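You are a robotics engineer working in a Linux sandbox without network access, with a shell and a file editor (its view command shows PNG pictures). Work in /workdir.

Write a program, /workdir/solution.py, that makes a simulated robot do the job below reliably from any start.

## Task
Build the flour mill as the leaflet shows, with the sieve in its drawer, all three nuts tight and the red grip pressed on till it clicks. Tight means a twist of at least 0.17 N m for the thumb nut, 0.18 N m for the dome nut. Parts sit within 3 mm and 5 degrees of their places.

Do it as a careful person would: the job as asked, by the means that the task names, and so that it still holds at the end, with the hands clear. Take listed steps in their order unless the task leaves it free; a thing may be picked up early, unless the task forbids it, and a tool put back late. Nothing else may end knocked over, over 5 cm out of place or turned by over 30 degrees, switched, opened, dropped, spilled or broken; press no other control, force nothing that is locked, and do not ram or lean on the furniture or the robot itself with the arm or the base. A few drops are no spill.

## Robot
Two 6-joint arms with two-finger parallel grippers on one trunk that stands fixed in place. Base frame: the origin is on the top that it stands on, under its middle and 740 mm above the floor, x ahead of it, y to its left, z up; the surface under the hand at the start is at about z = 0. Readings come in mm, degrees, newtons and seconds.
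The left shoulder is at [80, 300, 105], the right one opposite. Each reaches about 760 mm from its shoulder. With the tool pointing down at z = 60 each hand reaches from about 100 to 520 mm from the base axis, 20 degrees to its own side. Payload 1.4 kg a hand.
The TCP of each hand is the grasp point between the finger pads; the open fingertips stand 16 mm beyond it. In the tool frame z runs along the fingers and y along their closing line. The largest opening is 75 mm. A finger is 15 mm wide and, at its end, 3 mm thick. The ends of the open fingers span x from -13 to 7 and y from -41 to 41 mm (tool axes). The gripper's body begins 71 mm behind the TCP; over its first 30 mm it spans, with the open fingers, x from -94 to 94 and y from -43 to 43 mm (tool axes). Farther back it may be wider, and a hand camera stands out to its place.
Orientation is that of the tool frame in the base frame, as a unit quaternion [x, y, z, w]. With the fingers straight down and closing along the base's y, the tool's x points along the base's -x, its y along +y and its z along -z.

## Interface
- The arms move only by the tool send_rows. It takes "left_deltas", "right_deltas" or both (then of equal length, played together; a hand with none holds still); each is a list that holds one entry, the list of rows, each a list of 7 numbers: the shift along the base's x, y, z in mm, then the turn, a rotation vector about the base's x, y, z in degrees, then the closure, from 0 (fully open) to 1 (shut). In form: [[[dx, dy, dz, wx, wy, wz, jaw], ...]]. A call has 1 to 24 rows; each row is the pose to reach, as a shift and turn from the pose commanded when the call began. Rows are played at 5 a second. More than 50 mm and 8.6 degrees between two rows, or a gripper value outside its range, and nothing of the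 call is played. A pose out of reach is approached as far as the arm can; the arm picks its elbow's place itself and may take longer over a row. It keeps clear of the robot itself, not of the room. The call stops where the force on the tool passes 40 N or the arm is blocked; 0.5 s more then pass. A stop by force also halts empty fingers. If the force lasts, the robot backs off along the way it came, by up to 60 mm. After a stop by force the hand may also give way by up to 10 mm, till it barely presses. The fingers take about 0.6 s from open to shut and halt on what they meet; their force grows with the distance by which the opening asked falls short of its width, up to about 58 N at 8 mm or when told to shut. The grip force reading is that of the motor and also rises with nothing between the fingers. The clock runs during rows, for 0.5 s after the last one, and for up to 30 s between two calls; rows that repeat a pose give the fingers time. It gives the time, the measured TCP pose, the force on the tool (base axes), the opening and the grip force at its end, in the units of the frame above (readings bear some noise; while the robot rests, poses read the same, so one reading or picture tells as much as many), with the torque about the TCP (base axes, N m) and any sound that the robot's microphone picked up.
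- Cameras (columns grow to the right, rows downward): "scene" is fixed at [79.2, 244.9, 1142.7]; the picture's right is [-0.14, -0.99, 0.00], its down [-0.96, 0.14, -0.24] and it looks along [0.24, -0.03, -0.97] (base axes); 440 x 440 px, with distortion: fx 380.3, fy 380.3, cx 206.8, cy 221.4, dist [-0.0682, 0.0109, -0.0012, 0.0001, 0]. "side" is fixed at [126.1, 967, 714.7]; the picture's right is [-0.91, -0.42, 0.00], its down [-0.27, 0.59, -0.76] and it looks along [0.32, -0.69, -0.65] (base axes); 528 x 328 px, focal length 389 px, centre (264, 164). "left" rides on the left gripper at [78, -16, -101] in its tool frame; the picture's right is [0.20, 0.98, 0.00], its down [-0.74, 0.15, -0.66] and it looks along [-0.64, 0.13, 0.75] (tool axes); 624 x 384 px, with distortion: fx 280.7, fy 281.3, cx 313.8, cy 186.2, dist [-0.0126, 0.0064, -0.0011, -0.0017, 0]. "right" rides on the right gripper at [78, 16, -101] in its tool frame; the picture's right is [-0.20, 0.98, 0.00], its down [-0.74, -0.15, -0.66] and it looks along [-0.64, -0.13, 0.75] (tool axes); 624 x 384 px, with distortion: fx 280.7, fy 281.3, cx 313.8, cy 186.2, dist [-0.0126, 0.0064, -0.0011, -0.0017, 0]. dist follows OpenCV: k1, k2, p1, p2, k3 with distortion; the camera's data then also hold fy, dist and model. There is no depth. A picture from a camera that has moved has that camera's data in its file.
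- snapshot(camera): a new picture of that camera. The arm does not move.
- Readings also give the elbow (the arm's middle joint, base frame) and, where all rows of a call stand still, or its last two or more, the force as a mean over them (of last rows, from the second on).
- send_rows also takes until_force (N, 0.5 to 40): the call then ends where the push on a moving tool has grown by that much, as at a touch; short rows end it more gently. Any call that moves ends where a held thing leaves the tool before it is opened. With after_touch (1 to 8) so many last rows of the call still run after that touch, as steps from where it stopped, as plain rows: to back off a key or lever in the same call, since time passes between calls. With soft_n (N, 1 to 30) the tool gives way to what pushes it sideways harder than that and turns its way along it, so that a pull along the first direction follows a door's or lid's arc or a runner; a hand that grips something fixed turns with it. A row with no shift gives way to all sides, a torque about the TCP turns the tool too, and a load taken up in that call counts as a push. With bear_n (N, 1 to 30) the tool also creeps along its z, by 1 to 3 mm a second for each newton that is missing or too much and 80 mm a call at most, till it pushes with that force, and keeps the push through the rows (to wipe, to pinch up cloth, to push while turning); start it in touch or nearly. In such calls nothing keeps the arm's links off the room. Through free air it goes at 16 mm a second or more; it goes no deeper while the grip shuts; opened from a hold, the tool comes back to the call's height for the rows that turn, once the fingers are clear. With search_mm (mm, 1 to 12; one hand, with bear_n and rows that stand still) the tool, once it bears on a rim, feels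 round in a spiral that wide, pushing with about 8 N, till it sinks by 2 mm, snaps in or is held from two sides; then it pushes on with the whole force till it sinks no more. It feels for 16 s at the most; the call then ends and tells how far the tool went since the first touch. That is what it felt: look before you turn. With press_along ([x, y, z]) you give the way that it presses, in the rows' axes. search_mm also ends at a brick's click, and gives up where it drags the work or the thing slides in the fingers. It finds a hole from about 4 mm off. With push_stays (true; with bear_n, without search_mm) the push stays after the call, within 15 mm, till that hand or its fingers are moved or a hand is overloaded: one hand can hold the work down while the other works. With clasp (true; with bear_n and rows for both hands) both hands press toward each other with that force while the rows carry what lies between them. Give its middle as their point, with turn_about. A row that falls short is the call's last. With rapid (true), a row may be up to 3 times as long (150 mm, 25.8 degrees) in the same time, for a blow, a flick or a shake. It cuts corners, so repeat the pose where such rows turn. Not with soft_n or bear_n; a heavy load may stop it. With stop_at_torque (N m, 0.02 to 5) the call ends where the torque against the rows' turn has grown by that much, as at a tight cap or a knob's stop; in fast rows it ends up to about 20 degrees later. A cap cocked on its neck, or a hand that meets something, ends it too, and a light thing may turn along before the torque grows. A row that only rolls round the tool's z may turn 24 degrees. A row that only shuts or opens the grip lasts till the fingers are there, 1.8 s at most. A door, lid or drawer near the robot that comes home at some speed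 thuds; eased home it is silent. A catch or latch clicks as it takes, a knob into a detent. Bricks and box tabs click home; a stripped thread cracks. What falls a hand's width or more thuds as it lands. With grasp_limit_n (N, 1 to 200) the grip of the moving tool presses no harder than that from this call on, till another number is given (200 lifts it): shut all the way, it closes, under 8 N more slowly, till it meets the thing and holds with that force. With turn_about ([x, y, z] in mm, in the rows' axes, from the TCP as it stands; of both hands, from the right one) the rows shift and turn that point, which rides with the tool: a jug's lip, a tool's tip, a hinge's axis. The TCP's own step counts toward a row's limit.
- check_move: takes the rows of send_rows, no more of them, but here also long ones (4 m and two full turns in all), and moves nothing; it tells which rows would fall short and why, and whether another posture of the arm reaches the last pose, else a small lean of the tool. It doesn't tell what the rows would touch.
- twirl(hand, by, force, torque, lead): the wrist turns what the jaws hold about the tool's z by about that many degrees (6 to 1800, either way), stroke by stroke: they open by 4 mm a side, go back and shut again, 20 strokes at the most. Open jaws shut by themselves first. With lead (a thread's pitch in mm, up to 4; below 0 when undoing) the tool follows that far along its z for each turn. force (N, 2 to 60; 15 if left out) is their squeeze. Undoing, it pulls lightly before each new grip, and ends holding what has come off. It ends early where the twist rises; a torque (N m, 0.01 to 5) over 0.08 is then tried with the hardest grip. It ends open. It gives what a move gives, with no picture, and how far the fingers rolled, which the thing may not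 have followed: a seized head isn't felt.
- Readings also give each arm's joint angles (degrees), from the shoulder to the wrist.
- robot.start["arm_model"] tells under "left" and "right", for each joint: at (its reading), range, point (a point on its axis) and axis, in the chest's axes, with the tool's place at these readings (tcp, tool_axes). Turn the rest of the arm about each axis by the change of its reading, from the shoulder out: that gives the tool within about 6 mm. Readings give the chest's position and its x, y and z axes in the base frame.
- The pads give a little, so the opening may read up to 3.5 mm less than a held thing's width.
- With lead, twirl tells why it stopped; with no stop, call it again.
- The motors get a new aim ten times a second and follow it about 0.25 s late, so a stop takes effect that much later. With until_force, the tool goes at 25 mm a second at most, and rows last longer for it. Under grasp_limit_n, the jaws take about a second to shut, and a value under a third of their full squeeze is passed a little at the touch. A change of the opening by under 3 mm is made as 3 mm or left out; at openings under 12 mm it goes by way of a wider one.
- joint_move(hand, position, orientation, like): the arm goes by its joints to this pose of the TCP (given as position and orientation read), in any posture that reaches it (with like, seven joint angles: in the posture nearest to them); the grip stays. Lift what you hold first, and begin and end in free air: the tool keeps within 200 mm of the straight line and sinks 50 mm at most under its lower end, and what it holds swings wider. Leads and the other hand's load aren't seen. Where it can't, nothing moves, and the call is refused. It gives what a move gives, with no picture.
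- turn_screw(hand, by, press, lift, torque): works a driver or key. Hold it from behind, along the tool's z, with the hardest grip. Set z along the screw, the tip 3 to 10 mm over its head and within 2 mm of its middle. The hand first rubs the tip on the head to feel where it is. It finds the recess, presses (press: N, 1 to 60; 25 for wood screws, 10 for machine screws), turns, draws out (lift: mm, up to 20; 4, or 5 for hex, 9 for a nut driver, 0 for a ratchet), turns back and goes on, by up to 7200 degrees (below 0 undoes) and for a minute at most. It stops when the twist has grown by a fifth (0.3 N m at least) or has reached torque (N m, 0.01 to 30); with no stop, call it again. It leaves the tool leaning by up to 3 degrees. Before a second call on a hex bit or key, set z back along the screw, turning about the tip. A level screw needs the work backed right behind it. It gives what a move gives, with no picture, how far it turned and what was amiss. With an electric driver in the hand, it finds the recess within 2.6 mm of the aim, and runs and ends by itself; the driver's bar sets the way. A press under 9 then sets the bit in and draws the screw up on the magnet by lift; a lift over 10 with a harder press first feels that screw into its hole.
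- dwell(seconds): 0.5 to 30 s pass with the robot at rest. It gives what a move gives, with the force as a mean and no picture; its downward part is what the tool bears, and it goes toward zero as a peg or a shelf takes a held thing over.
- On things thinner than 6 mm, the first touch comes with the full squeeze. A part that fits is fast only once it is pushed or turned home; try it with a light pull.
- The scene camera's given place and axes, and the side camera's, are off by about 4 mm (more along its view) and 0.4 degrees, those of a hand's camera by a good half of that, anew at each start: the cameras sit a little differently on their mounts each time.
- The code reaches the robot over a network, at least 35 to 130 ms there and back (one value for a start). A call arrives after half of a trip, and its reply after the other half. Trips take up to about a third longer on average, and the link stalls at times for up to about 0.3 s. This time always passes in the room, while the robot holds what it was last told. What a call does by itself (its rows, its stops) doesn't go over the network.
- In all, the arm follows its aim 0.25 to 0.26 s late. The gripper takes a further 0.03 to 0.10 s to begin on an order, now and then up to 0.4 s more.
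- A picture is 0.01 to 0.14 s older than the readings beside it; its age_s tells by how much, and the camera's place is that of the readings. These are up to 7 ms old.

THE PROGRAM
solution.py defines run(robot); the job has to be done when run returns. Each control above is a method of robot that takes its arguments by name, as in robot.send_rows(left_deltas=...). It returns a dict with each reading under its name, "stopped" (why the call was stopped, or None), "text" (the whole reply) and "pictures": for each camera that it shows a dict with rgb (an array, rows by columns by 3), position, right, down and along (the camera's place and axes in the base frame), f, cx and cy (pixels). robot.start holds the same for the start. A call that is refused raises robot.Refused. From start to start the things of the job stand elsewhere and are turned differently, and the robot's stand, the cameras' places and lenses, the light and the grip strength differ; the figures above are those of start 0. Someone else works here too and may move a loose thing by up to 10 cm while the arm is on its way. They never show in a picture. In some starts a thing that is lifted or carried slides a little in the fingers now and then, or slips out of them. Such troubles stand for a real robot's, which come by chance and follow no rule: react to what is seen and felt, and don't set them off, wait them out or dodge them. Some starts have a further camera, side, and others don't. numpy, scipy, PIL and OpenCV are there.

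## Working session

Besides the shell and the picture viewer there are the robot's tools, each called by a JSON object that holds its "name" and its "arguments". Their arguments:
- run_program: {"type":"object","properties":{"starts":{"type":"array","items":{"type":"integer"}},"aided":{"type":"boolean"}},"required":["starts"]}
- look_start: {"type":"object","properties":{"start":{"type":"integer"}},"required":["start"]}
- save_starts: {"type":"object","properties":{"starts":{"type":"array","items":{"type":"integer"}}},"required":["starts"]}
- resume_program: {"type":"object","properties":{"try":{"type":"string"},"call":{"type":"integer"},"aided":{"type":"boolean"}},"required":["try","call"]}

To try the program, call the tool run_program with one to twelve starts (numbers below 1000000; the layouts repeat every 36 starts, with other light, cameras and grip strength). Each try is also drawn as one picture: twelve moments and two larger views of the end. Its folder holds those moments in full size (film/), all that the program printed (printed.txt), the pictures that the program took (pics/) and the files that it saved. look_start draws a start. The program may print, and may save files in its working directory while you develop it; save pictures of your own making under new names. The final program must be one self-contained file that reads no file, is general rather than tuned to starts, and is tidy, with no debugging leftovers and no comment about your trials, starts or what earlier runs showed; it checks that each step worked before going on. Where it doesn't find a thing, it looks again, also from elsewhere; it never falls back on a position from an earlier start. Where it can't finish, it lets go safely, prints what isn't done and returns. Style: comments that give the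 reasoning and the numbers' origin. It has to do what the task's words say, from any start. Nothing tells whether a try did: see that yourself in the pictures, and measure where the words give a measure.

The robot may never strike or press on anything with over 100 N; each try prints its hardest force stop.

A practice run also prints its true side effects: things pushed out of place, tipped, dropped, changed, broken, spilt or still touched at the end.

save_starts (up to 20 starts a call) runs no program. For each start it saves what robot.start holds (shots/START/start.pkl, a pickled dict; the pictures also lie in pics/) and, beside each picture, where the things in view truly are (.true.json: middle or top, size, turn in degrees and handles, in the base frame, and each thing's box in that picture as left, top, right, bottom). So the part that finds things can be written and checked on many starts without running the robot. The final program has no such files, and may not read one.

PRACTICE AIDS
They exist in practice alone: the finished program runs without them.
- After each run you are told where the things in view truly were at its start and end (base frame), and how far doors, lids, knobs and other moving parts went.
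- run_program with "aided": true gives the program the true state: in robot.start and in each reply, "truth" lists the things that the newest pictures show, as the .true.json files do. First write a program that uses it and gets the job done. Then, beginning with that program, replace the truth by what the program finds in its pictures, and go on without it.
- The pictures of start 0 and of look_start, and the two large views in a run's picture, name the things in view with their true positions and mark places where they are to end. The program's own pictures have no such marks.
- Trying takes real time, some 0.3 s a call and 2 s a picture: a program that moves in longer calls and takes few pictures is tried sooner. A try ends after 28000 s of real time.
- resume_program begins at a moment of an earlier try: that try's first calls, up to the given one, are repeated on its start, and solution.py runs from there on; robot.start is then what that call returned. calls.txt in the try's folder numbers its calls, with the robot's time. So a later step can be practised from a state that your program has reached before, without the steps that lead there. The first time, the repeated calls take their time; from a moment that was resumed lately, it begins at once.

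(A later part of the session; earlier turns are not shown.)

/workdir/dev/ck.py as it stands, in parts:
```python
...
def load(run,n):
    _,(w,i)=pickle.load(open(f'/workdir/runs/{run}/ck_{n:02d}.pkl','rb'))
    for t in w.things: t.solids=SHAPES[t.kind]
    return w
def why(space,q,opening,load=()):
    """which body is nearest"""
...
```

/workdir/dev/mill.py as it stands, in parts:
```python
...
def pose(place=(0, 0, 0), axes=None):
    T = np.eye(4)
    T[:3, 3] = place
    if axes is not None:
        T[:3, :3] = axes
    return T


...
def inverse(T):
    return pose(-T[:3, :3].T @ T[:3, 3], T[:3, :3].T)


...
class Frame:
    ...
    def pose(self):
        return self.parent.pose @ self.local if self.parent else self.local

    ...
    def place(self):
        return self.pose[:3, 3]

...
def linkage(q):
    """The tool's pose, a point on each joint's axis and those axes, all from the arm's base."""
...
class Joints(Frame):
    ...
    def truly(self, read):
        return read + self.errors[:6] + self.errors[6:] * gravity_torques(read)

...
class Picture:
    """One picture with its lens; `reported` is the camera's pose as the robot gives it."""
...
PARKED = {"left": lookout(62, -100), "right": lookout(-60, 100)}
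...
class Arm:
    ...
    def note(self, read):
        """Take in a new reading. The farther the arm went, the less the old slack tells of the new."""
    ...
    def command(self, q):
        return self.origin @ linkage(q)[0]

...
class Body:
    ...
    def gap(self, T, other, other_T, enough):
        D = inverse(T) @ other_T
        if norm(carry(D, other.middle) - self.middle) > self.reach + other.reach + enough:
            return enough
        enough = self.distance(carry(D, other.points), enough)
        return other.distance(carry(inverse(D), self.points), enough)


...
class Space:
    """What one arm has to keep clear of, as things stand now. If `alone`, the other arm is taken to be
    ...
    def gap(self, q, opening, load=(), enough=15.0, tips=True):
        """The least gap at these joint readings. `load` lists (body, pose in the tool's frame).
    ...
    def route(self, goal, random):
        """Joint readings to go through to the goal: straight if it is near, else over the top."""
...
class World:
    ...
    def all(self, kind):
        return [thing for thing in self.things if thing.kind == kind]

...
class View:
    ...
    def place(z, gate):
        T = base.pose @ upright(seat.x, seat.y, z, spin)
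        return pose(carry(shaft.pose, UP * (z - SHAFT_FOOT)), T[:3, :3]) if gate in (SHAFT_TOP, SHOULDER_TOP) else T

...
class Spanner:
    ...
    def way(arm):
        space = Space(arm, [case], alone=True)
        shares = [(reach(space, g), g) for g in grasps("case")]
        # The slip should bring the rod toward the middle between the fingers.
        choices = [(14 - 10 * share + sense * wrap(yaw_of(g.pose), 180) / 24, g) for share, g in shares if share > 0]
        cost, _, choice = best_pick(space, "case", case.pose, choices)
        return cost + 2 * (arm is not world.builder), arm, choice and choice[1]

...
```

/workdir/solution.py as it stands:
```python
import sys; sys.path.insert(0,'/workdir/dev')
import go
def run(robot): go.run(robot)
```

```bash
cd /workdir; export PYTHONPATH=$PYTHONPATH:/workdir/tmp:/workdir/dev:/workdir/src OMP_NUM_THREADS=1; cat > tmp/q2.py <<'E'
from ck import *
for run,ck,call in (('051_start35',19,805),('051_start20',19,883)):
    w=load(run,ck); a=w.helper
    d=pickle.load(open(f'/workdir/runs/{run}/raw/{call:04d}_right.pkl','rb')); d['rgb']=np.zeros((384,624,3),np.uint8)
    a.note(Picture(d).reported@inverse(a.mount))
    print(a.read[:3,3],a.pose[:3,3],[(t.known,t.place) for t in w.all('leaflet')])
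    sp=Space(a); way=[a.joints.read]+sp.route(PARKED['right'],w.random)
    for q0,q1 in zip(way,way[1:]):
        print('leg',q0,q1)
        for t in np.linspace(0,1,16):
            q=q0+t*(q1-q0); print('   ',(a.base.pose@linkage(a.joints.truly(q))[0])[:3,3],a.command(q)[:3,3],round(sp.gap(q,a.width,(),60),1),why(sp,q,a.width)[:1])
E
python tmp/q2.py
```

```text
[448.7 237.8 247.7] [446.1 238.7 245.9] [(True, array([488.2, 291.5,   0. ])), (True, array([ 480.7, -384.9,    0. ]))]
leg [47.3 44.5 49.1  9.  29.5  4.8] [-60.  -8.  88.  85.   0. 100.]
    [446.1 238.7 245.9] [448.7 237.8 247.7] 0.7 [(0.7, 'palm', 'otherarm')]
    [505.  168.6 246.9] [507.3 168.4 247. ] 48.7 [(26.0, 'palm', 'bridge')]
    [550.9  91.3 247.5] [553.   91.8 246.2] 35.4 [(26.0, 'palm', 'bridge')]
    [582.9   9.2 247.7] [585.   10.4 245.2] 44.0 [(26.0, 'palm', 'bridge')]
    [600.7 -75.1 247.5] [602.8 -73.1 244.3] 34.3 [(26.0, 'palm', 'bridge')]
    [ 604.3 -158.9  247.2] [ 606.5 -156.3  243.3] 8.9 [(8.9, 'fingers', 'leaflet')]
    [ 594.4 -239.7  246.7] [ 596.7 -236.6  242.5] 7.1 [(7.1, 'fingers', 'leaflet')]
    [ 572.  -315.4  246. ] [ 574.4 -311.7  241.9] 26.4 [(26.0, 'palm', 'bridge')]
    [ 538.6 -383.9  245.3] [ 541.2 -379.7  241.3] 54.3 [(26.0, 'palm', 'bridge')]
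    [ 495.9 -443.6  244.4] [ 498.7 -438.8  240.9] 55.9 [(26.0, 'palm', 'bridge')]
    [ 445.8 -493.2  243.5] [ 448.8 -487.9  240.5] 55.9 [(26.0, 'palm', 'bridge')]
    [ 390.5 -531.9  242.4] [ 393.8 -526.1  240.2] 55.9 [(26.0, 'palm', 'bridge')]
    [ 332.2 -559.3  241.2] [ 335.7 -553.   239.8] 55.8 [(26.0, 'palm', 'bridge')]
    [ 272.9 -575.4  239.9] [ 276.8 -568.5  239.4] 55.8 [(26.0, 'palm', 'bridge')]
    [ 214.7 -580.4  238.4] [ 219.  -573.1  238.8] 55.7 [(26.0, 'palm', 'bridge')]
    [ 159.4 -575.2  236.7] [ 164.3 -567.3  237.9] 55.7 [(26.0, 'palm', 'bridge')]
[418.3 312.7 245.9] [430.2 309.6 223.5] [(True, array([534.4, 334.8,   0. ])), (True, array([ 531.6, -333.8,    0. ]))]
leg [55.6 55.1 35.2  6.  18.8  4.2] [-60.  -8.  88.  85.   0. 100.]
    [430.2 309.6 223.5] [418.3 312.7 245.9] 3.2 [(3.2, 'palm', 'hand')]
    [503.  237.7 226. ] [492.5 241.8 246.6] 51.7 [(26.0, 'palm', 'bridge')]
    [561.  156.  228.4] [552.2 160.6 247.1] 51.7 [(26.0, 'palm', 'bridge')]
    [603.   67.5 230.6] [595.9  72.3 247.5] 46.8 [(26.0, 'palm', 'bridge')]
    [628.2 -24.5 232.7] [623.  -19.9 247.8] 47.7 [(26.0, 'palm', 'bridge')]
    [ 636.8 -116.8  234.7] [ 633.3 -112.8  248.1] 5.8 [(5.8, 'fingers', 'leaflet')]
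    [ 629.3 -206.1  236.5] [ 627.5 -203.1  248.2] 15.6 [(15.6, 'fingers', 'leaflet')]
    [ 607.1 -289.6  238. ] [ 606.6 -287.9  248.3] 36.2 [(26.0, 'palm', 'bridge')]
    [ 571.9 -364.8  239.2] [ 572.5 -364.8  248.3] 51.9 [(26.0, 'palm', 'bridge')]
    [ 525.8 -429.8  240.1] [ 527.2 -431.5  248. ] 51.9 [(26.0, 'palm', 'bridge')]
    [ 471.4 -482.8  240.5] [ 473.2 -486.6  247.4] 51.9 [(26.0, 'palm', 'bridge')]
    [ 411.2 -523.   240.4] [ 413.  -528.8  246.5] 51.9 [(26.0, 'palm', 'bridge')]
    [ 348.1 -550.   239.7] [ 349.5 -557.7  245.2] 51.9 [(26.0, 'palm', 'bridge')]
    [ 284.5 -563.7  238.4] [ 285.2 -573.4  243.3] 51.9 [(26.0, 'palm', 'bridge')]
    [ 223.1 -564.8  236.5] [ 222.7 -576.2  240.9] 51.9 [(26.0, 'palm', 'bridge')]
    [ 166.2 -554.4  233.9] [ 164.3 -567.3  237.9] 51.9 [(26.0, 'palm', 'bridge')]
```

```bash
cd /workdir; python3 dev/short.py runs/051_start15/log.txt | awk '/=== 12 /,/=== 13 /' | cut -c1-330 | head -90; grep -h "out of reach" runs/051_start*/log.txt runs/050_start*/log.txt runs/049_start*/log.txt | sed 's/.*\[.\(left\|right\) hand/\1 hand/' | cut -c1-330 | sort | uniq -c | sort -rn | head -40
```

```text
=== 12 the thumb nut
 * way thumb nut inf left None [(0.8)]
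 * TROUBLE the thumb nut seems to lie where neither hand gets at it
 in fit_part bring fetch relay | truth: thumb nut rel(56,-0,156) y21 t0; thumb nut at [141.0, -281.0, 6.0] y106.0 t0
492 l2 d -0.5,0.6,0.2 got -0.5,0,-0.4 z210 w36.2 F-1,4,-3  
493 l1 d 0,0,0 got 0.2,1.1,1.3 z211 w48.0 F-1,2,-2  
495 l21 d -96,514,28 r67/67 got -96,515,26 z238 w48.0 F1,0,2  
496 r13 d 147,225,-8.5 r19/19 got 146,224,-9.4 z228 w11.5 F0,0,-1  
498 r17 d -47,194,0 r81/81 got -46,195,0.4 z229 w11.5 F1,-1,0  
 * took thumb nut 0.89 90
501 r18 d -100,-419,8.5 r71/71 got -100,-418,8.2 z237 w11.5 F0,0,-2  
502 l24 d 208,-594,56 r75/75 got 208,-594,60 z297 w48.0 F-1,2,-1  
503 l15 d -223,-211,-208 r30/31 got -223,-210,-209 z88 w48.0 F0,1,0  
 * took thumb nut 1.6 0
 * found thumb nut [135.8 -281.4 -0] moved 0 lean 0
 * way thumb nut inf left None [(0.5)]
 * TROUBLE the thumb nut seems to lie where neither hand gets at it
 in fit_part bring fetch relay | truth: thumb nut rel(56,-0,156) y21 t0; thumb nut at [141.0, -281.0, 6.0] y106.0 t0
505 l2 d 0.8,2.1,1.8 got 0.4,0.1,0.1 z88 w48.0 F0,0,0  
506 l1 d 0,0,0 got -0.3,0,0.1 z88 w60.2 F1,-2,0  
507 l5 d 0.6,1.4,46 got 0.9,2,40 z128 w60.2 F0,1,-1  
509 l24 d 231,682,245 r74/73 got 233,680,250 z378 w60.2 F2,0,4  
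510 l15 d -217,120,-140 r37/38 got -219,121,-139 z238 w60.2 F0,0,1  
511 r13 d 147,226,-8.5 r19/19 got 146,224,-9.6 z228 w11.5 F0,0,1  
513 r17 d -48,194,0 r81/81 got -46,195,1.2 z229 w11.5 F0,0,0  
 * took thumb nut 0.81 0
516 r16 d -38,-337,-118 r69/69 got -37,-336,-119 z110 w11.5 F1,0,0  
518 r17 d -7.3,-4.3,0.5 r80/80 got -8.8,-5.4,1.6 z112 w11.5 F-1,2,-2  
 * took thumb nut 1.11 0
 * found thumb nut [136 -281.5 -0] moved 0 lean 0
 * way thumb nut inf left None [(0.2)]
 * spot thumb nut left [370 200] -15 10.3 lean 0
520 r14 d -54,-79,126 r55/55 got -53,-78,125 z237 w11.5 F0,0,-2  
521 l1 d 0,0,0 got 0.2,0,0 z238 w40.0 F0,0,0  
522 l24 d 352,-509,8 r83/83 got 350,-507,9.1 z247 w40.0 F-3,2,-3  
523 l22 d -367,-349,-149 r55/56 got -364,-356,-116 z131 w40.0 F-1,2,0  ['left hand out of reach, approached as far as the arm can: row 18 (row 18: the arm would meet the other arm; short by 11.0 mm and 2.0 degrees)']
 * TROUBLE the left arm was stopped on its way: left hand out of reach, approached as far as the arm can
 in fit_part bring fetch relay pick take_hold reach_for travel go | truth:
524 l2 d 0,0,0 got 0,0,0 z131 w40.0 F-1,2,0  
525 l1 d 0,0,0 got 0,0.6,-2.2 z129 w52.2 F0,1,-1  
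526 l5 d 13,15,42 got 11,14,42 z172 w52.2 F3,-8,2  
 * way thumb nut inf left None [(0.1)]
 * spot thumb nut left [370 200] -15 14.5 lean 0
527 l1 d 0,0,0 got 0.7,1.2,-1.1 z171 w40.0 F-1,3,-1  
528 l8 d -15,-11,-76 r4/3 got -7.9,-8.8,-54 z116 w40.0 F0,-1,1  ['left hand out of reach, approached as far as the arm can: row 5 (row 5: the arm would meet the other arm; short by 10.0 mm and 1.0 degrees)']
 * TROUBLE the left arm was stopped on its way: left hand out of reach, approached as far as the arm can
 in fit_part bring fetch relay pick take_hold reach_for travel go | truth:
529 l2 d 0,0,0 got 0,0,0.1 z116 w40.0 F1,0,0  
530 l1 d 0,0,0 got -0.1,-0.5,2.3 z119 w52.2 F-2,6,-2  
531 l6 d 32,33,45 got 31,32,43 z162 w52.2 F0,1,-1  
 * way thumb nut inf left None [(0.1)]
 * spot thumb nut left [370 200] -15 20.5 lean 0
532 l1 d 0,0,0 got 0,0.7,1 z163 w40.0 F-2,3,-1  
533 l8 d -38,-35,-65 got -30,-31,-55 z108 w40.0 F1,-2,1  ['left hand out of reach, approached as far as the arm can: row 6 (row 6: the arm would meet the other arm; short by 9.0 mm and 0.0 degrees)']
 * TROUBLE the left arm was stopped on its way: left hand out of reach, approached as far as the arm can
 in fit_part bring fetch relay pick take_hold reach_for travel go | truth:
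534 l2 d 0,0,0 got -0.1,0,-0.1 z108 w40.0 F1,-2,1  
535 l1 d 0,0,0 got 0,0.9,-2.4 z106 w52.2 F0,-1,0  
536 l6 d 33,34,40 got 32,33,38 z143 w52.2 F-4,5,-2  
 * way thumb nut inf left None [(0.1)]
 * spot thumb nut left [370 200] -15 26.5 lean 0
537 l1 d 0,0,0 got -0.6,0.8,4.3 z148 w40.0 F-2,3,-1  
538 l8 d -39,-37,-51 got -30,-33,-39 z108 w40.0 F0,0,1  ['left hand out of reach, approached as far as the arm can: row 6 (row 6: the arm would meet the other arm; short by 8.0 mm and 0.0 degrees)']
 * TROUBLE the left arm was stopped on its way: left hand out of reach, approached as far as the arm can
 in fit_part bring fetch relay pick take_hold reach_for travel go | truth:
539 l2 d 0,0,0 got -0.1,0,0 z108 w40.0 F0,0,1  
540 l1 d 0,0,0 got -0.3,0.1,-4.1 z104 w52.2 F1,-4,1  
541 l6 d 33,33,39 got 32,33,33 z137 w52.2 F-1,1,-1  
 * way thumb nut inf left None [(0.1)]
 * spot thumb nut left [370 200] -15 32.5 lean 0
542 l1 d 0,0,0 got 0.5,0.1,5.7 z143 w40.0 F-1,1,0  
543 l8 d -41,-38,-50 got -33,-32,-42 z101 w40.0 F0,0,0  ['left hand out of reach, approached as far as the arm can: row 6 (row 6: the arm would meet the other arm; short by 9.0 mm and 0.0 degrees)']
 * TROUBLE the left arm was stopped on its way: left hand out of reach, approached as far as the arm can
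 in fit_part bring fetch relay pick take_hold reach_for travel go | truth:
544 l2 d 0,0,0 got 0,0,0.1 z101 w40.0 F1,-2,1  
545 l1 d 0,0,0 got 0,0,0 z101 w52.2 F-1,2,0  
546 l6 d 34,33,43 got 31,32,39 z140 w52.2 F-3,8,-2  
 * way thumb nut inf left None [(0.1)]
 * spot thumb nut left [370 200] -15 38.5 lean 0
547 l1 d 0,0,0 got 1.2,-0.2,5.1 z145 w40.0 F-2,3,-1  
548 l8 d -40,-38,-47 got -34,-32,-38 z106 w40.0 F0,1,0  ['left hand out of reach, approached as far as the arm can: row 6 (row 6: the arm would meet the other arm; short by 7.0 mm and 0.0 degrees)']
 * TROUBLE the left arm was stopped on its way: left hand out of reach, approached as far as the arm can
 in fit_part bring fetch relay pick take_hold reach_for travel go | truth:
549 l2 d 0,0,0 got 0.1,0.1,0.2 z107 w40.0 F0,0,0  
550 l1 d 0,0,0 got 0.4,-0.3,-0.7 z106 w52.2 F-2,4,-1  
551 l6 d 34,32,42 got 33,32,37 z143 w52.2 F0,0,-1  
 * way thumb nut inf left None [(0.1)]
 * spot thumb nut left [370 200] -15 44.5 lean 0
552 l1 d 0,0,0 got -1.3,0.2,-1.2 z142 w40.0 F0,-1,0  
553 l8 d -39,-38,-52 got -31,-33,-37 z105 w40.0 F0,-1,0  ['left hand out of reach, approached as far as the arm can: row 6 (row 6: the arm would meet the other arm; short by 7.0 mm and 0.0 degrees)']
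      8   * TROUBLE the left arm was stopped on its way: left hand out of reach, approached as far as the arm can
      2 left hand out of reach, approached as far as the arm can: row 6 (row 6: the arm would meet the other arm; short by 9.0 mm and 0.0 degrees)'] 
      2 left hand out of reach, approached as far as the arm can: row 6 (row 6: the arm would meet the other arm; short by 7.0 mm and 0.0 degrees)'] 
      2 left hand out of reach, approached as far as the arm can: row 5 (row 5: joint 4 at its end (1 is at the shoulder); short by 8.0 mm and 1.0 degrees)'] 
      2 left hand out of reach, approached as far as the arm can: row 5 (row 5: joint 4 at its end (1 is at the shoulder); short by 7.0 mm and 1.0 degrees)'] 
      2 left hand out of reach, approached as far as the arm can: row 1 (row 1: the arm can't take that pose from this posture; short by 0.0 mm and 3.0 degrees)"] 
      1 right hand out of reach, approached as far as the arm can: row 3 (row 3: the arm would meet the robot's body; short by 12.0 mm and 0.0 degrees)"] 
      1 right hand out of reach, approached as far as the arm can: row 3 (row 3: the arm would meet the other arm; short by 3.0 mm and 0.0 degrees)'] 
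      1 right hand out of reach, approached as far as the arm can: row 2 (row 2: the arm would meet the robot's body; short by 9.0 mm and 0.0 degrees)"] 
      1 right hand out of reach, approached as far as the arm can: row 2 (row 2: the arm would meet the robot's body; short by 4.0 mm and 0.0 degrees)"] 
      1 right hand out of reach, approached as far as the arm can: row 2 (row 2: the arm would meet the other arm; short by 8.0 mm and 0.0 degrees)'] 
      1 right hand out of reach, approached as far as the arm can: row 2 (row 2: the arm would meet the other arm; short by 7.0 mm and 0.0 degrees)'] 
      1 right hand out of reach, approached as far as the arm can: row 2 (row 2: the arm would meet the other arm; short by 6.0 mm and 0.0 degrees)'] 
      1 right hand out of reach, approached as far as the arm can: row 2 (row 2: the arm would meet the other arm; short by 3.0 mm and 0.0 degrees)'] 
      1 right hand out of reach, approached as far as the arm can: row 13 (row 13: the arm would meet the other arm; short by 28.0 mm and 3.0 degrees)'] 
      1 right hand out of reach, approached as far as the arm can: row 1 (row 1: the arm would meet the other arm; short by 6.0 mm and 0.0 degrees)', 'stops so far: 1', 'stopped in row 1 (left hand): the arm was blocked (arm near the other arm); the commanded pose is now the measured one'] stopped in row 1 (left hand): the arm was block
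      1 left hand out of reach, approached as far as the arm can: row 6 (row 6: the arm would meet the other arm; short by 8.0 mm and 0.0 degrees)'] 
      1 left hand out of reach, approached as far as the arm can: row 5 (row 5: the arm would meet the other arm; short by 10.0 mm and 1.0 degrees)'] 
      1 left hand out of reach, approached as far as the arm can: row 4 (row 4: the arm would meet the robot's body; short by 7.0 mm and 0.0 degrees)"] 
      1 left hand out of reach, approached as far as the arm can: row 2 (row 2: the arm would meet the robot's body; short by 8.0 mm and 0.0 degrees)"] 
      1 left hand out of reach, approached as far as the arm can: row 2 (row 2: the arm would meet the robot's body; short by 4.0 mm and 0.0 degrees)", "stopped in row 3 (left hand): the force on the tool changed by as much as was asked (hand on the robot's body); the commanded pose now lies on the row's line, as far along as the tool g
      1 left hand out of reach, approached as far as the arm can: row 2 (row 2: the arm would meet the robot's body; short by 11.0 mm and 0.0 degrees)"] 
      1 left hand out of reach, approached as far as the arm can: row 18 (row 18: the arm would meet the other arm; short by 11.0 mm and 2.0 degrees)'] 
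      1 left hand out of reach, approached as far as the arm can: row 14 (row 14: the arm would meet the robot's body; short by 10.0 mm and 0.0 degrees)"] 
      1 left hand out of reach, approached as far as the arm can: row 13 (row 13: the arm would meet the robot's body; short by 6.0 mm and 0.0 degrees)"] 
      1 GAVE UP the left arm was stopped on its way: left hand out of reach, approached as far as the arm can in insist fit_part bring fetch relay pick take_hold reach_for travel go
      1   * TROUBLE the right arm was stopped on its way: right hand out of reach, approached as far as the arm can
```

```bash
cd /workdir; grep -l check_move -r dev old tmp runs/*/solution.py 2>/dev/null | head -20; sed -n '/^JOINT_LOW/,/^def solve_joints/p' src/p30_frames.py; grep -n "ARM_BASE\|JOINT_HIGH" src/p30_frames.py | head
```

```text
dev/x_self.py
dev/__pycache__/x_self.cpython-313.pyc
runs/004_start9/solution.py
JOINT_LOW = np.array([-148.0, -88, 2, -88, -88, -118])
JOINT_HIGH = np.array([148.0, 118, 175, 88, 88, 118])
FINGERS_DOWN = np.diag([-1.0, 1.0, -1.0])


def linkage(q):
    """The tool's pose, a point on each joint's axis and those axes, all from the arm's base."""
    turret = rz(q[0])
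    shoulder = turret @ SHOULDER
    elbow = shoulder + turret @ ry(q[1])[:, 2] * UPPER_ARM
    pitch = elbow + turret @ ry(q[1] + q[2] - 90) @ FOREARM
    link = turret @ ry(q[1] + q[2] + q[3] - 180)
    wrist = pitch - link[:, 2] * WRIST
    rolled = link @ rx(q[4])
    axes = rolled @ rz(q[5]) @ FINGERS_DOWN
    points = np.array([np.zeros(3), shoulder, elbow, pitch, wrist, wrist])
    across = turret[:, 1]
    return pose(wrist + axes @ TCP, axes), points, np.array([UP, across, across, across, link[:, 0], rolled[:, 2]])


def solve_joints(T):
99:ARM_BASE = {"left": np.array([60.0, 300.0, 105.0]), "right": np.array([60.0, -300.0, 105.0])}
103:JOINT_HIGH = np.array([148.0, 118, 175, 88, 88, 118])
141:    return -99.0 if q is None else min((q - JOINT_LOW).min(), (JOINT_HIGH - q).min())
```

```bash
cd /workdir; python3 dev/short.py runs/051_start3/log.txt | awk '/=== 0 /,/=== 1 /' | grep -v "^[0-9]* [lr][0-9]" | cut -c1-200 | head -40;  python3 dev/short.py runs/051_start3/log.txt | awk '/=== 12 /,/=== 13 /' | cut -c1-200 | grep -v "^[0-9]* [lr][0-9]" | head -70
```

```text
=== 0 finding the parts
 * took leaflet 1.71 0
 * took case 1.39 0
 * took bridge 1.75 0
 * took sieve 1.61 0
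 * took hopper 1.48 0
 * took ring 1.27 0
 * took rack 1.26 0
 * took drawer 1.23 0
 * took case 3.24 0
 * took leaflet 2.58 0
 * took leaflet 2.28 0
 * took bridge 3.63 0
 * took sieve 3.04 0
 * took crank 2.96 0
 * took hopper 2.8 0
 * took ring 2.55 0
 * took drawer 2.35 0
 * took rack 2.3 0
 * took spacer 3.73 0
 * took bush 3.71 0
 * took thumb nut 3.41 0
 * took grip 3.11 0
 * took cone 2.57 0
 * took thumb nut 1.53 0
 * took dome nut 1.16 0
--- done finding the parts t=45 cpu 51 | case at [390.0, 73.0, 85.0] y-93.0 t0
== checkpoint 01 call 21 real 232s 351 MB
=== 1 the sieve
=== 12 the thumb nut
 * way thumb nut 2.8 left 30 [(0.8)]
501 L rack n260 e.83 f.42 s2 d1.3 | thumb nut BAD n99 e.54 f-0.04 s1 d2.5
503 L rack n283 e.85 f.41 s3 d1.2 | thumb nut BAD n105 e.55 f-0.03 s0 d1.1
 * TROUBLE the thumb nut is not where it was
 in fit_part bring fetch pick take_hold reach_for | truth: thumb nut rel(56,1,156) y-42 t0; thumb nut at [497.0, 65.0, 6.0] y-1.0 t0
 * took thumb nut 1.79 0
 * took thumb nut 2.3 0
 * found thumb nut [493.6 69.7 0] moved 270 lean 0
 * way thumb nut inf left None [(0.4)]
 * TROUBLE the thumb nut seems to lie where neither hand gets at it
 in fit_part bring fetch relay | truth: thumb nut rel(56,1,156) y-42 t0; thumb nut at [497.0, 65.0, 6.0] y-1.0 t0
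 * took thumb nut 1.04 90
 * took thumb nut 1.08 90
 * found thumb nut [484 58.9 12] moved 14 lean 90
 * way thumb nut inf left None []
 * TROUBLE the thumb nut seems to lie where neither hand gets at it
 in fit_part bring fetch roll_over relay | truth: thumb nut rel(56,1,156) y-42 t0; thumb nut at [497.0, 65.0, 6.0] y-1.0 t0
 * took thumb nut 0.95 90
 * took thumb nut 0.96 90
 * found thumb nut [497.4 55.4 11.7] moved 14 lean 90
 * way thumb nut inf left None []
 * TROUBLE the thumb nut seems to lie where neither hand gets at it
 in fit_part bring fetch roll_over relay | truth: thumb nut rel(56,1,156) y-42 t0; thumb nut at [497.0, 65.0, 6.0] y-1.0 t0
 * took thumb nut 0.87 0
 * took thumb nut 1.18 0
 * found thumb nut [365 -166 0] moved 258 lean 0
 * way thumb nut 0.3 left 30 [(0.1)]
590 L spacer n54 e.78 f.24 s0 d1.5 | thumb nut BAD n95 e.50 f-0.01 s1 d5.9 | grip n63 e.92 f.68 s0 d0.6
592 L spacer n66 e.76 f.26 s6 d1.2 | thumb nut BAD n100 e.50 f-0.02 s1 d4.0 | grip n63 e.88 f.68 s1 d0.4
594 L spacer n78 e.76 f.37 s0 d0.7 | thumb nut BAD n121 e.52 f-0.02 s2 d7.5
596 L spacer n79 e.86 f.38 s2 d0.7 | thumb nut n129 e.61 f.01 s1 d7.3
600 L thumb nut n107 e.59 f-0.01 s3 d0.7
602 L thumb nut BAD n107 e.52 f-0.01 s0 d0.3
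605 L case n156 e.71 f.60 s2 d0.8 | bridge n304 e.71 f.66 s3 d1.4 | hopper n231 e.72 f.47 s6 d1.7 | thumb nut n106 e.62 f.07 s0 d0.3
607 L case n203 e.68 f.64 s5 d1.0 | bridge n299 e.70 f.64 s1 d1.0 | hopper n221 e.73 f.49 s10 d1.7 | thumb nut n107 e.58 f.07 s0 d0.2
 * aligned [-0.1 -0.1 2 0 0.2 0.3]
 * sank to [2.1 0 -0.5 0.2 -1.6 0.1]
 * felt [-3.8 -1.2 -10.5 -0.1 1 0.1]
618 L case n317 e.69 f.71 s2 d1.0 | bridge n269 e.74 f.59 s3 d0.8 | hopper n216 e.68 f.48 s4 d1.2 | thumb nut n107 e.61 f.07 s0 d0.2
 * end [-4 -1.5 -3.8 -0.1 0.9 0.2]
622 L case n280 e.69 f.70 s1 d0.3 | bridge n272 e.71 f.49 s1 d0.9 | hopper n213 e.71 f.45 s2 d0.9 | thumb nut BAD n120 e.37 f.03 s2 d1.4
624 L case n134 e.72 f.60 s1 d0.6 | bridge n267 e.72 f.58 s1 d1.0 | rack n48 e.73 f.27 s1 d0.5 | thumb nut BAD n81 e.58 f.10 s46 d7.5
 * seated False [0 0 0 0 0 0]
 * took thumb nut 0.92 90
 * took thumb nut 0.92 90
 * found thumb nut [491.9 65.3 11.8] moved 153 lean 90
 * TROUBLE the thumb nut has fallen off
 in fit_part let_go | truth:
 * way thumb nut inf left None []
 * TROUBLE the thumb nut seems to lie where neither hand gets at it
 in fit_part bring fetch roll_over relay | truth: thumb nut rel(56,1,156) y-42 t0; thumb nut at [497.0, 65.0, 6.0] y-1.0 t0
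 * took thumb nut 0.82 90
 * took thumb nut 1.48 0
 * found thumb nut [493.4 69.7 0] moved 5 lean 0
 * way thumb nut inf left None [(0.1)]
 * TROUBLE the thumb nut seems to lie where neither hand gets at it
 in fit_part bring fetch relay | truth: thumb nut rel(56,1,156) y-42 t0; thumb nut at [497.0, 65.0, 6.0] y-1.0 t0
 * took thumb nut 1.41 0
 * took thumb nut 1.04 90
 * found thumb nut [470.4 65.4 12.3] moved 23 lean 90
 * way thumb nut inf left None []
 * TROUBLE the thumb nut seems to lie where neither hand gets at it
 in fit_part bring fetch roll_over relay | truth: thumb nut rel(56,1,156) y-42 t0; thumb nut at [497.0, 65.0, 6.0] y-1.0 t0
 * took thumb nut 1.11 90
 * took thumb nut 1.05 90
 * found thumb nut [495 71.3 11.9] moved 25 lean 90
 * way thumb nut inf left None []
GAVE UP the thumb nut seems to lie where neither hand gets at it in insist fit_part bring fetch roll_over relay
END drawer rel(1,-1,12) y-0 t0; sieve rel(1,-9,36) y-180 t0; shaft rel(0,0,65) y-13 t0; cone rel(0,0,87) y-78 t0; ring rel(1,-0,74) y-11 t0; hopper rel(1,1,94) y30 t0; pillar rel(56,1,74) y6 t0; pilla
```

```bash
cd /workdir; sed -n 200,290p src/p62_find.py; cat src/p90_site.py; cat dev/x_self.py | head -50
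```

```text
        evidence, T = judge(world, views, kind, T)
        if kind == "case" and opening_shows(views, T) < 0:
            T = T @ spun(180)
        world.note("offer", kind, lean, round(match, 2), round(evidence, 2), T[:2, 3], round(yaw_of(T)))
        offers.append((evidence + 2 * match, T))
        if sum(score > 1.5 for score, _ in offers) >= wanted:
            least = max(least, 0.7 * match)
    return offers


def locate(world, views, things, any_way_up=False):
    """Seek these things on the table, the large ones first. Those that are found become known."""
    for thing in things:
        show(world, thing, False)
    for size in SIZES:
        for view in views:
            view.depth = None
        wanted = collections.Counter(thing.kind for thing in things if thing.kind in size)
        offers = [(score - 0.1 * bool(lean), kind, T) for kind, count in wanted.items()
                  for lean in (rests(kind) if any_way_up else [0])
                  for score, T in offers_for(world, views, "full rack" if kind == "rack" else kind, lean, count)]
        offers.sort(key=lambda offer: 0.7 * sum(t.misses(offer[2][:3, 3]) for t in world.all(offer[1])) - offer[0])
        for score, kind, T in offers:
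            thing = next((t for t in things if t.kind == kind and not t.known), None)
            body = body_of(kind)
            overlaps = any(body.gap(T, body_of(t.kind), t.pose, 0.0) < -4 or t.kind == kind
                           and norm(t.place - T[:3, 3]) < body.reach for t in world.things if t.known)
            if thing and not overlaps and score > 0.8:
                world.note("took", kind, round(score, 2), rest_of(kind, T))
                lay(thing, T, 8, 6)
                show(world, thing, True)


def show(world, thing, known):
    """Whatever rides on a thing is lost and found with it."""
    for other in world.things:
        if other is thing or other.rides_on(thing):
            other.known = known


def learn_from(world, views, things):
    """Measure the things in all views, those that show largest first: they are the hardest to mistake.
    Tells for each in how many more views it was seen than missed."""
    def size(view, thing):
        body = body_of(thing.kind)
        points = carry(thing.pose, body.points[::len(body.points) // 30 + 1])
        local = carry(inverse(view.at), points)
        share = ((local[:, 2] > 0) & view.picture.inside(view.picture.project(local))).mean()
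        return share * min(body.reach, 110) * view.picture.focal[0] / norm(local, axis=1).mean()

    def shown(view):
        return sorted(((size(view, t), n, t) for n, t in enumerate(things) if t.known), reverse=True)

    votes = collections.Counter()
    for view in sorted(views, key=lambda v: (v.eye is not world.overhead, -sum(s for s, _, _ in shown(v)))):
        with view.recalled():
            world.note("\nview", views.index(view))
            for pixels, _, thing in shown(view):
                if pixels > 6:
                    votes[thing] += {True: 1, False: -1, None: 0}[world.measure(view.picture, view.eye, thing)]
    for view in views:
        with view.recalled():
            pass
    return votes


def find_clutter(world, views):
    """Coloured things that are not of the kit, as upright drums of a cup's height."""
    def vivid(picture):
        return np.clip(norm((picture.tone - picture.table)[..., 1:], axis=2) / 0.25 - 1, 0, 1)

    points = np.dstack([CHART, np.full(CHART.shape[:2], 6.0)])
    total, weights = 0.0, 0.04
    for view in views:
        view.depth = None
        pixels, weight = view.weights(points)
        total, weights = total + weight * sample(vivid(view.picture), pixels), weights + weight
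    taken = cv2.morphologyEx((total / weights > 0.6).astype(np.uint8), cv2.MORPH_CLOSE, np.ones((3, 3)))
    room = cv2.distanceTransform(binary_fill_holes(taken).astype(np.uint8), cv2.DIST_L2, 5) * CELL
    world.clutter = []
    while room.max() > 10:
        i, j = np.unravel_index(room.argmax(), room.shape)
        T = upright(*CHART[i, j])
        gap = min((body_of(t.kind).distance(carry(inverse(t.pose), T[None, :3, 3]), 999)
                   for t in world.things if t.known and t.kind != "leaflet"), default=0)
        if 8 < gap < 200:  # farther from the kit the hands do not go down
            world.clutter.append((Body([tube(room[i, j] + 2, 0, 0, 46, "clutter")], 10.0), T))
        room[norm(CHART - CHART[i, j], axis=2) < room[i, j] + 5] = 0
# ----------------------------------------------------------------------------
# The building site. The case is slid to where the arms reach all of the work,
# and loose parts are taken out of its way and out of the drawer's lane.
# ----------------------------------------------------------------------------

LANE = Body([box(-64, 64, -235, -75, 0, 60, "lane")], 12.0)
MILL = Body(SHAPES["case"][:2] + [box(-68, 68, -44, 44, DECK, ROD_TOP, "mill"), box(-62, 62, -90, 62, 0, 62, "mill"),
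                                  tube(14, 0, ROD_TOP, 212, "mill")], 10.0)
# The case's turn against the building arm's line of sight. The bridge can be put on only with the rods
# within 55 degrees of that line, and the hand with the ring passes a rod only beyond 30 degrees.
FACINGS = {218: 0, 322: 0, 142: 1.5, 38: 2.5}


def on_the_way(T, goal, shift, turn):
    """The case's pose with these shares of the shift and of the turn to the goal done."""
    return upright(*(T + shift * (goal - T))[:2, 3], 0, yaw_of(T) + turn * wrap(yaw_of(goal) - yaw_of(T)))


def sweep(T, goal):
    """Poses that cover the case's way; its turn lags, as the fingers slip."""
    steps = int(max(norm((goal - T)[:2, 3]) / 25, abs(wrap(yaw_of(goal) - yaw_of(T))) / 12)) + 1
    return [on_the_way(T, goal, min(1.0, k / steps * lead), k / steps)
            for k in range(1, steps + 1) for lead in (1.0, 1.6)]


def site_cost(world, T):
    """What the arms' reach says of building the mill at T."""
    far, across = (norm((T - arm.origin)[:2, 3]) for arm in (world.builder, world.helper))
    facing = yaw_of(T) - world.builder.radial(T[:3, 3])
    off, cost = min((abs(wrap(facing - best)), cost) for best, cost in FACINGS.items())
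    if not (290 < far < 450 and across < 770 and T[0, 3] > 270 and 30 < abs(wrap(facing, 180)) < 57):
        return math.inf
    return cost + max(0, off - 8) ** 2 / 25 + (max(0, 315 - far, far - 415, (across - 680) / 2) / 15) ** 2


def plan_site(world):
    """The best pose for the case, and the loose things that are in the way there."""
    case, drawer = world.the("case"), world.the("drawer")
    start = case.pose
    loose = world.loose()
    fixed = [(body_of(t.kind), t.pose) for t in world.all("leaflet") + world.all("rack") if t.known]
    bodies = [(body_of(t.kind), t.pose) for t in loose] + fixed + world.obstacles + world.clutter
    outlines = [np.unique(p[p[:, 2] < 80, :2].round(), axis=0) for p in (carry(T, b.points) for b, T in bodies)]
    owner = np.repeat(np.minimum(np.arange(len(bodies)), len(loose)), [len(points) for points in outlines])
    points = np.vstack(outlines)
    near = norm(points - start[:2, 3], axis=1) < 440
    points, owner = points[near], owner[near]

    def gaps(T, middle, half):
        """Of each outline point from a rectangle in the frame T."""
        return (np.abs((points - T[:2, 3]) @ T[:2, :2] - middle) - half).max(1)

    least = np.minimum(8, gaps(start, 0, 75) - 2)
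    goals = [(0, start)]
    for dx, dy in itertools.product(range(-160, 161, 16), repeat=2):
        x, y = start[:2, 3] + (dx, dy)
        radial = world.builder.radial(np.array([x, y, 0]))
        for yaw in [yaw_of(start)] + [radial + facing + off for facing in FACINGS for off in (0, 7, -7)]:
            goals.append((4 + math.hypot(dx, dy) / 40 + abs(wrap(yaw - yaw_of(start))) / 40, upright(x, y, 0, yaw)))
    blockers = {}

    def extra(n):
        T = goals[n][1]
        in_lane = owner[gaps(T, (0, -152), (62, 77)) < (8 if n else 4)]
        if len(loose) in in_lane:
            return math.inf
        swept = [owner[gaps(on, 0, 75) < least] for on in sweep(start, T)] if n else []
        blocking = set(np.concatenate([in_lane[in_lane != loose.index(drawer)], *swept]))
        if len(loose) in blocking:
            return math.inf
        blockers[n] = [loose[k] for k in sorted(blocking)]
        return sum(3 + body_of(thing.kind).reach / 30 for thing in blockers[n])

    def lane_cost(n):
        space = Space(world.builder, [case, drawer, *blockers[n]], [(body_of("case"), goals[n][1])], alone=True)
        return cheapest([(g.cost, g) for g in grasps("drawer")], lambda g: plan_lane(space, goals[n][1], g))[0]

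    choices = [(cost + site_cost(world, T), n) for n, (cost, T) in enumerate(goals)]
    choices = sorted((cost + extra(n), n) for cost, n in choices if cost < math.inf)
    cost, n = cheapest(choices[:60], lane_cost)
    if n is None:
        raise Trouble("no place to build the mill")
    world.note("site", round(cost, 1), start[:2, 3], round(yaw_of(start)), "to", goals[n][1][:2, 3], round(yaw_of(goals[n][1])), [t.kind for t in blockers[n]])
    return goals[n][1] if n else None, blockers[n]


def drag_case(arm, goal, sense):
    """The case weighs more than a hand may lift, so the hand only takes half of the weight, which
    halves the friction. It is turned in that sense till the fingers have slipped too far round, or
    toward their edges: if they slid off under this strain, the hand would spring away."""
    world, case, level = arm.world, arm.held, arm.aim[2, 3]
    first = carry(case.local, UP * BEARING_TOP)
    arm.glide(lifted(arm.aim, 26), 10)  # the arm gives about 0.45 N for each mm
    for _ in range(10):
        miss, turn = (goal - case.pose)[:3, 3] * (1, 1, 0), wrap(yaw_of(goal) - yaw_of(case.pose))
        slip = sense * wrap(yaw_of(inverse(case.pose) @ arm.pose), 180)
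        creep = norm(carry(case.local, UP * BEARING_TOP) - first)
        world.note("case", miss, round(creep, 1), round(turn), round(slip))
        n, centre = int(max(norm(miss) / 8, abs(turn) / 3)) + 1, carry(arm.read, case.local[:3, 3])
        aims = [shifted(turned(arm.aim, UP * turn * k / n, centre), miss * k / n) for k in range(1, min(n, 11) + 1)]
        aims = list(itertools.takewhile(lambda T: joint_room(solve_joints(inverse(arm.origin) @ T)) > 2, aims))
        if norm(miss) < 8 and abs(turn) < 3 or slip > 30 or creep > 5 or not aims:
            break
        arm.send(aims + aims[-1:])
        case.loosen(pose_spread((3, 3, 1.5), (2, 2, 2 + min(abs(turn), 33) / 4), UP * BEARING_TOP))
        if not world.look(arm, case):
            break
    arm.glide(pose((*arm.read[:2, 3], level), arm.read[:3, :3]), 10)


def shift_case(world, goal):
    """Slide the case toward the goal pose, as far as one grasp allows."""
    case = world.the("case")
    sense = np.sign(wrap(yaw_of(goal) - yaw_of(case.pose)))

    def reach(space, grasp):
        """The share of the way that the hand can go; it has to turn a third more than the case."""
        for share in np.linspace(0, 1.3, 14):
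            T = on_the_way(case.pose, goal, min(share, 1), share) @ grasp.pose
            cost, qs = joint_cost(space.arm, [T, lifted(T, 30)])
            if cost == math.inf or space.gap(qs[0], FULL_OPENING) < 4:
                return share - 0.1
        return 1.3

    def way(arm):
        space = Space(arm, [case], alone=True)
        shares = [(reach(space, g), g) for g in grasps("case")]
        # The slip should bring the rod toward the middle between the fingers.
        choices = [(14 - 10 * share + sense * wrap(yaw_of(g.pose), 180) / 24, g) for share, g in shares if share > 0]
        cost, _, choice = best_pick(space, "case", case.pose, choices)
        return cost + 2 * (arm is not world.builder), arm, choice and choice[1]

    _, arm, grasp = min(map(way, world.arms.values()), key=lambda choice: choice[0])
    if grasp is None:
        raise Trouble("neither hand gets at the case")
    world.other(arm).park()
    reach_for(arm, case, grasp, 0, (25, 10))
    shut_on(arm, case, grasp)
    with contextlib.suppress(Lost):  # if the fingers slip off, the case just stays where it has got to
        drag_case(arm, goal, sense)
    lay(case, case.pose, 6 if arm.held else 18, 8)
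    case.known = True
    arm.release(FULL_OPENING)
    seen = world.look(arm, case)
    arm.withdraw(60)
    if not world.look(arm, case) and not seen:
        raise Lost(case)


def hemmed_in(world, site):
    """The parts that can be taken up now, but not once the mill stands there."""
    def takeable(thing, mill):
        for any_lean, arm in itertools.product((False, True), world.arms.values()):
            space = Space(arm, [world.the("case"), *world.loose()], [mill], alone=True)
            if any(plan_pick(space, thing.kind, thing.pose, grasp)[0] < 6
                   for grasp in sorted(grasps(thing.kind, any_lean), key=lambda g: g.cost)):
                return True
        return False

    return [thing for thing in world.loose() if thing.kind != "drawer" and norm(thing.place - site[:3, 3]) < 260
            and not fallen(thing) and not takeable(thing, (MILL, site)) and takeable(thing, (body_of("case"), world.the("case").pose))]


def make_site(world):
    case, moved = world.the("case"), set()
    for _ in range(24):
        goal, blockers = plan_site(world)
        site = case.pose if goal is None else goal
        blockers = blockers or [thing for thing in hemmed_in(world, site) if thing not in moved]
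        if blockers:
            thing, way = blockers[0], [] if goal is None else [(body_of("case"), T) for T in sweep(case.pose, goal)]
            wanted = easy_grasps(thing)
            if thing.kind == "drawer":
                space = Space(world.builder, [case, *blockers], alone=True)
                wanted = [grasp for grasp in grasps("drawer") if plan_lane(space, site, grasp) < 4]
            relay(world, thing, wanted, way + [(LANE, site)] * (thing.kind != "drawer"))
            moved.add(thing)
        elif goal is not None:
            shift_case(world, goal)
        else:
            return
    raise Trouble("the case does not get to its place")
from h import *
def run(robot):
    watchdog(400)
    w=World(robot); arm=w.builder; rng=np.random.default_rng(1); out=[]
    sp=Space(arm)
    for k in range(20000):
        if len(out)>=150: break
        r=rng.uniform(75,150); az=rng.uniform(-20,20); p=arm.origin[:3,3]*(1,1,0)+heading(az)*r+UP*rng.choice([2,17,37])
        T=leaning(p,az+rng.uniform(-120,120),rng.uniform(-45,30)); q=solve_joints(inverse(arm.origin)@T)
        if joint_room(q)<3: continue
        links=link_points(arm.origin,q); own=np.vstack([arm.origin[:3,3]-np.outer((0,35,70),UP),links[:9]]); hand=carry(T,PALM.points)
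        D=cdist(hand,own); g=D.min()-LINK_RADIUS; i,j=np.unravel_index(D.argmin(),D.shape)
        if not -22<g<20: continue
        rep=robot.check_move(left_deltas=[arm.rows([T],[45])])
        out.append((g,q,T,rep['text'],PALM.points[i],j))
    pickle.dump(out,open('self.pkl','wb'))
```

```bash
cd /workdir; export PYTHONPATH=$PYTHONPATH:/workdir/tmp:/workdir/dev:/workdir/src OMP_NUM_THREADS=1; for r in runs/049_start* runs/050_start* runs/051_start*; do echo -n "$r: "; awk '/=== 0 /,/=== 1 /' $r/log.txt | grep -E "took (thumb|dome|spacer|bush|cone|grip|crank)" | awk '{printf "%s %s, ", $3, $(NF-1)}'; echo; done; python - <<'E'
from ck import *
w=load('051_start3',1)
for t in w.things: print(t.kind,t.place.round())
E
python - <<'E'
import glob,cv2,numpy as np
fs=sorted(glob.glob('/workdir/runs/051_start3/raw/00[012]*.png'))[:10]
print(fs)
ims=[cv2.resize(cv2.imread(f),(624,384)) for f in fs[:9]]
cv2.imwrite('/workdir/tmp/m.png',np.vstack([np.hstack(ims[i:i+3]) for i in (0,3,6)]))
E
```

```text
runs/049_start19: crank 2.94, bush 4.15, grip 3.44, spacer 2.95, thumb 2.89, thumb 2.74, cone 1.98, dome 1.06, 
runs/049_start20: bush 3.96, grip 3.59, thumb 3.54, cone 3.31, spacer 2.88, thumb 2.71, dome 1.49, crank 2.16, bush 3.95, spacer 3.71, grip 3.57, thumb 3.54, cone 3.35, thumb 3.26, dome 1.44, 
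runs/049_start21: crank 3.03, bush 4.12, spacer 3.92, grip 3.36, thumb 3.2, thumb 2.89, cone 2.55, dome 0.88, 
runs/049_start22: crank 3.0, spacer 4.02, thumb 3.49, bush 3.29, grip 2.8, thumb 2.78, cone 2.55, dome 1.3, 
runs/049_start23: crank 1.81, bush 3.48, grip 3.39, thumb 3.27, thumb 3.25, spacer 2.74, cone 2.6, dome 1.63, 
runs/049_start24: crank 3.08, grip 3.57, bush 3.47, spacer 3.24, thumb 3.08, cone 2.98, thumb 2.84, dome 1.47, 
runs/050_start25: crank 3.29, spacer 3.85, bush 3.5, grip 3.47, thumb 3.36, cone 3.12, thumb 2.8, dome 1.66, 
runs/050_start26: crank 3.0, grip 3.62, thumb 3.38, bush 3.17, thumb 3.05, spacer 2.54, cone 1.76, dome 1.03, 
runs/050_start27: crank 3.38, bush 4.07, spacer 3.68, thumb 3.46, thumb 2.97, grip 2.56, cone 2.41, dome 1.44, 
runs/050_start28: crank 3.43, bush 4.0, thumb 3.55, grip 3.36, spacer 2.55, thumb 2.31, cone 1.65, dome 1.45, 
runs/050_start29: crank 3.32, bush 4.0, spacer 3.33, grip 2.93, thumb 2.91, cone 2.63, thumb 2.48, dome 1.69, 
runs/050_start30: crank 3.14, spacer 3.88, thumb 3.54, thumb 3.33, cone 2.96, grip 2.82, bush 2.72, dome 1.51, 
runs/050_start31: crank 3.36, bush 3.88, grip 3.16, thumb 3.05, thumb 2.75, cone 2.55, spacer 2.47, dome 1.61, 
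runs/051_start15: crank 3.16, bush 3.8, grip 3.34, thumb 3.12, thumb 3.0, cone 2.53, spacer 2.51, dome 1.64, 
runs/051_start20: crank 2.38, bush 4.01, grip 3.58, thumb 3.56, cone 3.29, spacer 2.84, thumb 2.73, dome 1.53, 
runs/051_start25: crank 3.26, spacer 3.88, grip 3.51, bush 3.42, thumb 3.42, cone 3.18, thumb 2.77, dome 1.73, 
runs/051_start26: crank 3.02, grip 3.69, thumb 3.44, bush 3.16, thumb 3.13, spacer 2.64, cone 1.79, dome 0.97, 
runs/051_start3: crank 2.96, spacer 3.73, bush 3.71, thumb 3.41, grip 3.11, cone 2.57, thumb 1.53, dome 1.16, 
runs/051_start32: crank 2.86, grip 3.78, spacer 3.03, bush 2.83, thumb 2.22, cone 2.18, thumb 1.84, dome 1.1, 
runs/051_start33: crank 3.38, bush 3.88, spacer 3.71, thumb 3.28, grip 3.11, thumb 3.01, cone 2.75, dome 1.44, 
runs/051_start34: crank 3.04, bush 4.11, grip 3.59, thumb 3.37, cone 3.23, spacer 3.16, thumb 2.36, dome 1.71, 
runs/051_start35: crank 3.34, grip 3.49, bush 3.21, spacer 3.19, cone 2.9, thumb 2.43, thumb 1.65, dome 1.47, 
leaflet [527.  92.   0.]
leaflet [ 533. -577.    0.]
case [387.  79.   0.]
drawer [193. 228.   0.]
sieve [413. 246.  -0.]
rack [388. -48.  -0.]
shaft [444. -50.   5.]
pillar [333. -46.   5.]
pillar [388. -48.   5.]
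cone [ 449. -256.    0.]
ring [243. -39.   0.]
hopper [ 460. -142.   -0.]
bridge [345. 368.  -0.]
thumb nut [ 307. -134.    0.]
thumb nut [ 362. -166.    0.]
bush [144.  43.   0.]
spacer [ 366. -166.    0.]
crank [636. 392.   0.]
dome nut [227.  53.  -0.]
grip [ 564. -202.   -0.]
['/workdir/runs/051_start3/raw/0004_right.png', '/workdir/runs/051_start3/raw/0006_right.png', '/workdir/runs/051_start3/raw/0008_right.png', '/workdir/runs/051_start3/raw/0010_right.png', '/workdir/runs/051_start3/raw/0012_left.png', '/workdir/runs/051_start3/raw/0014_left.png', '/workdir/runs/051_start3/raw/0016_left.png', '/workdir/runs/051_start3/raw/0018_left.png', '/workdir/runs/051_start3/raw/0020_left.png', '/workdir/runs/051_start3/raw/0021_scene.png']
```

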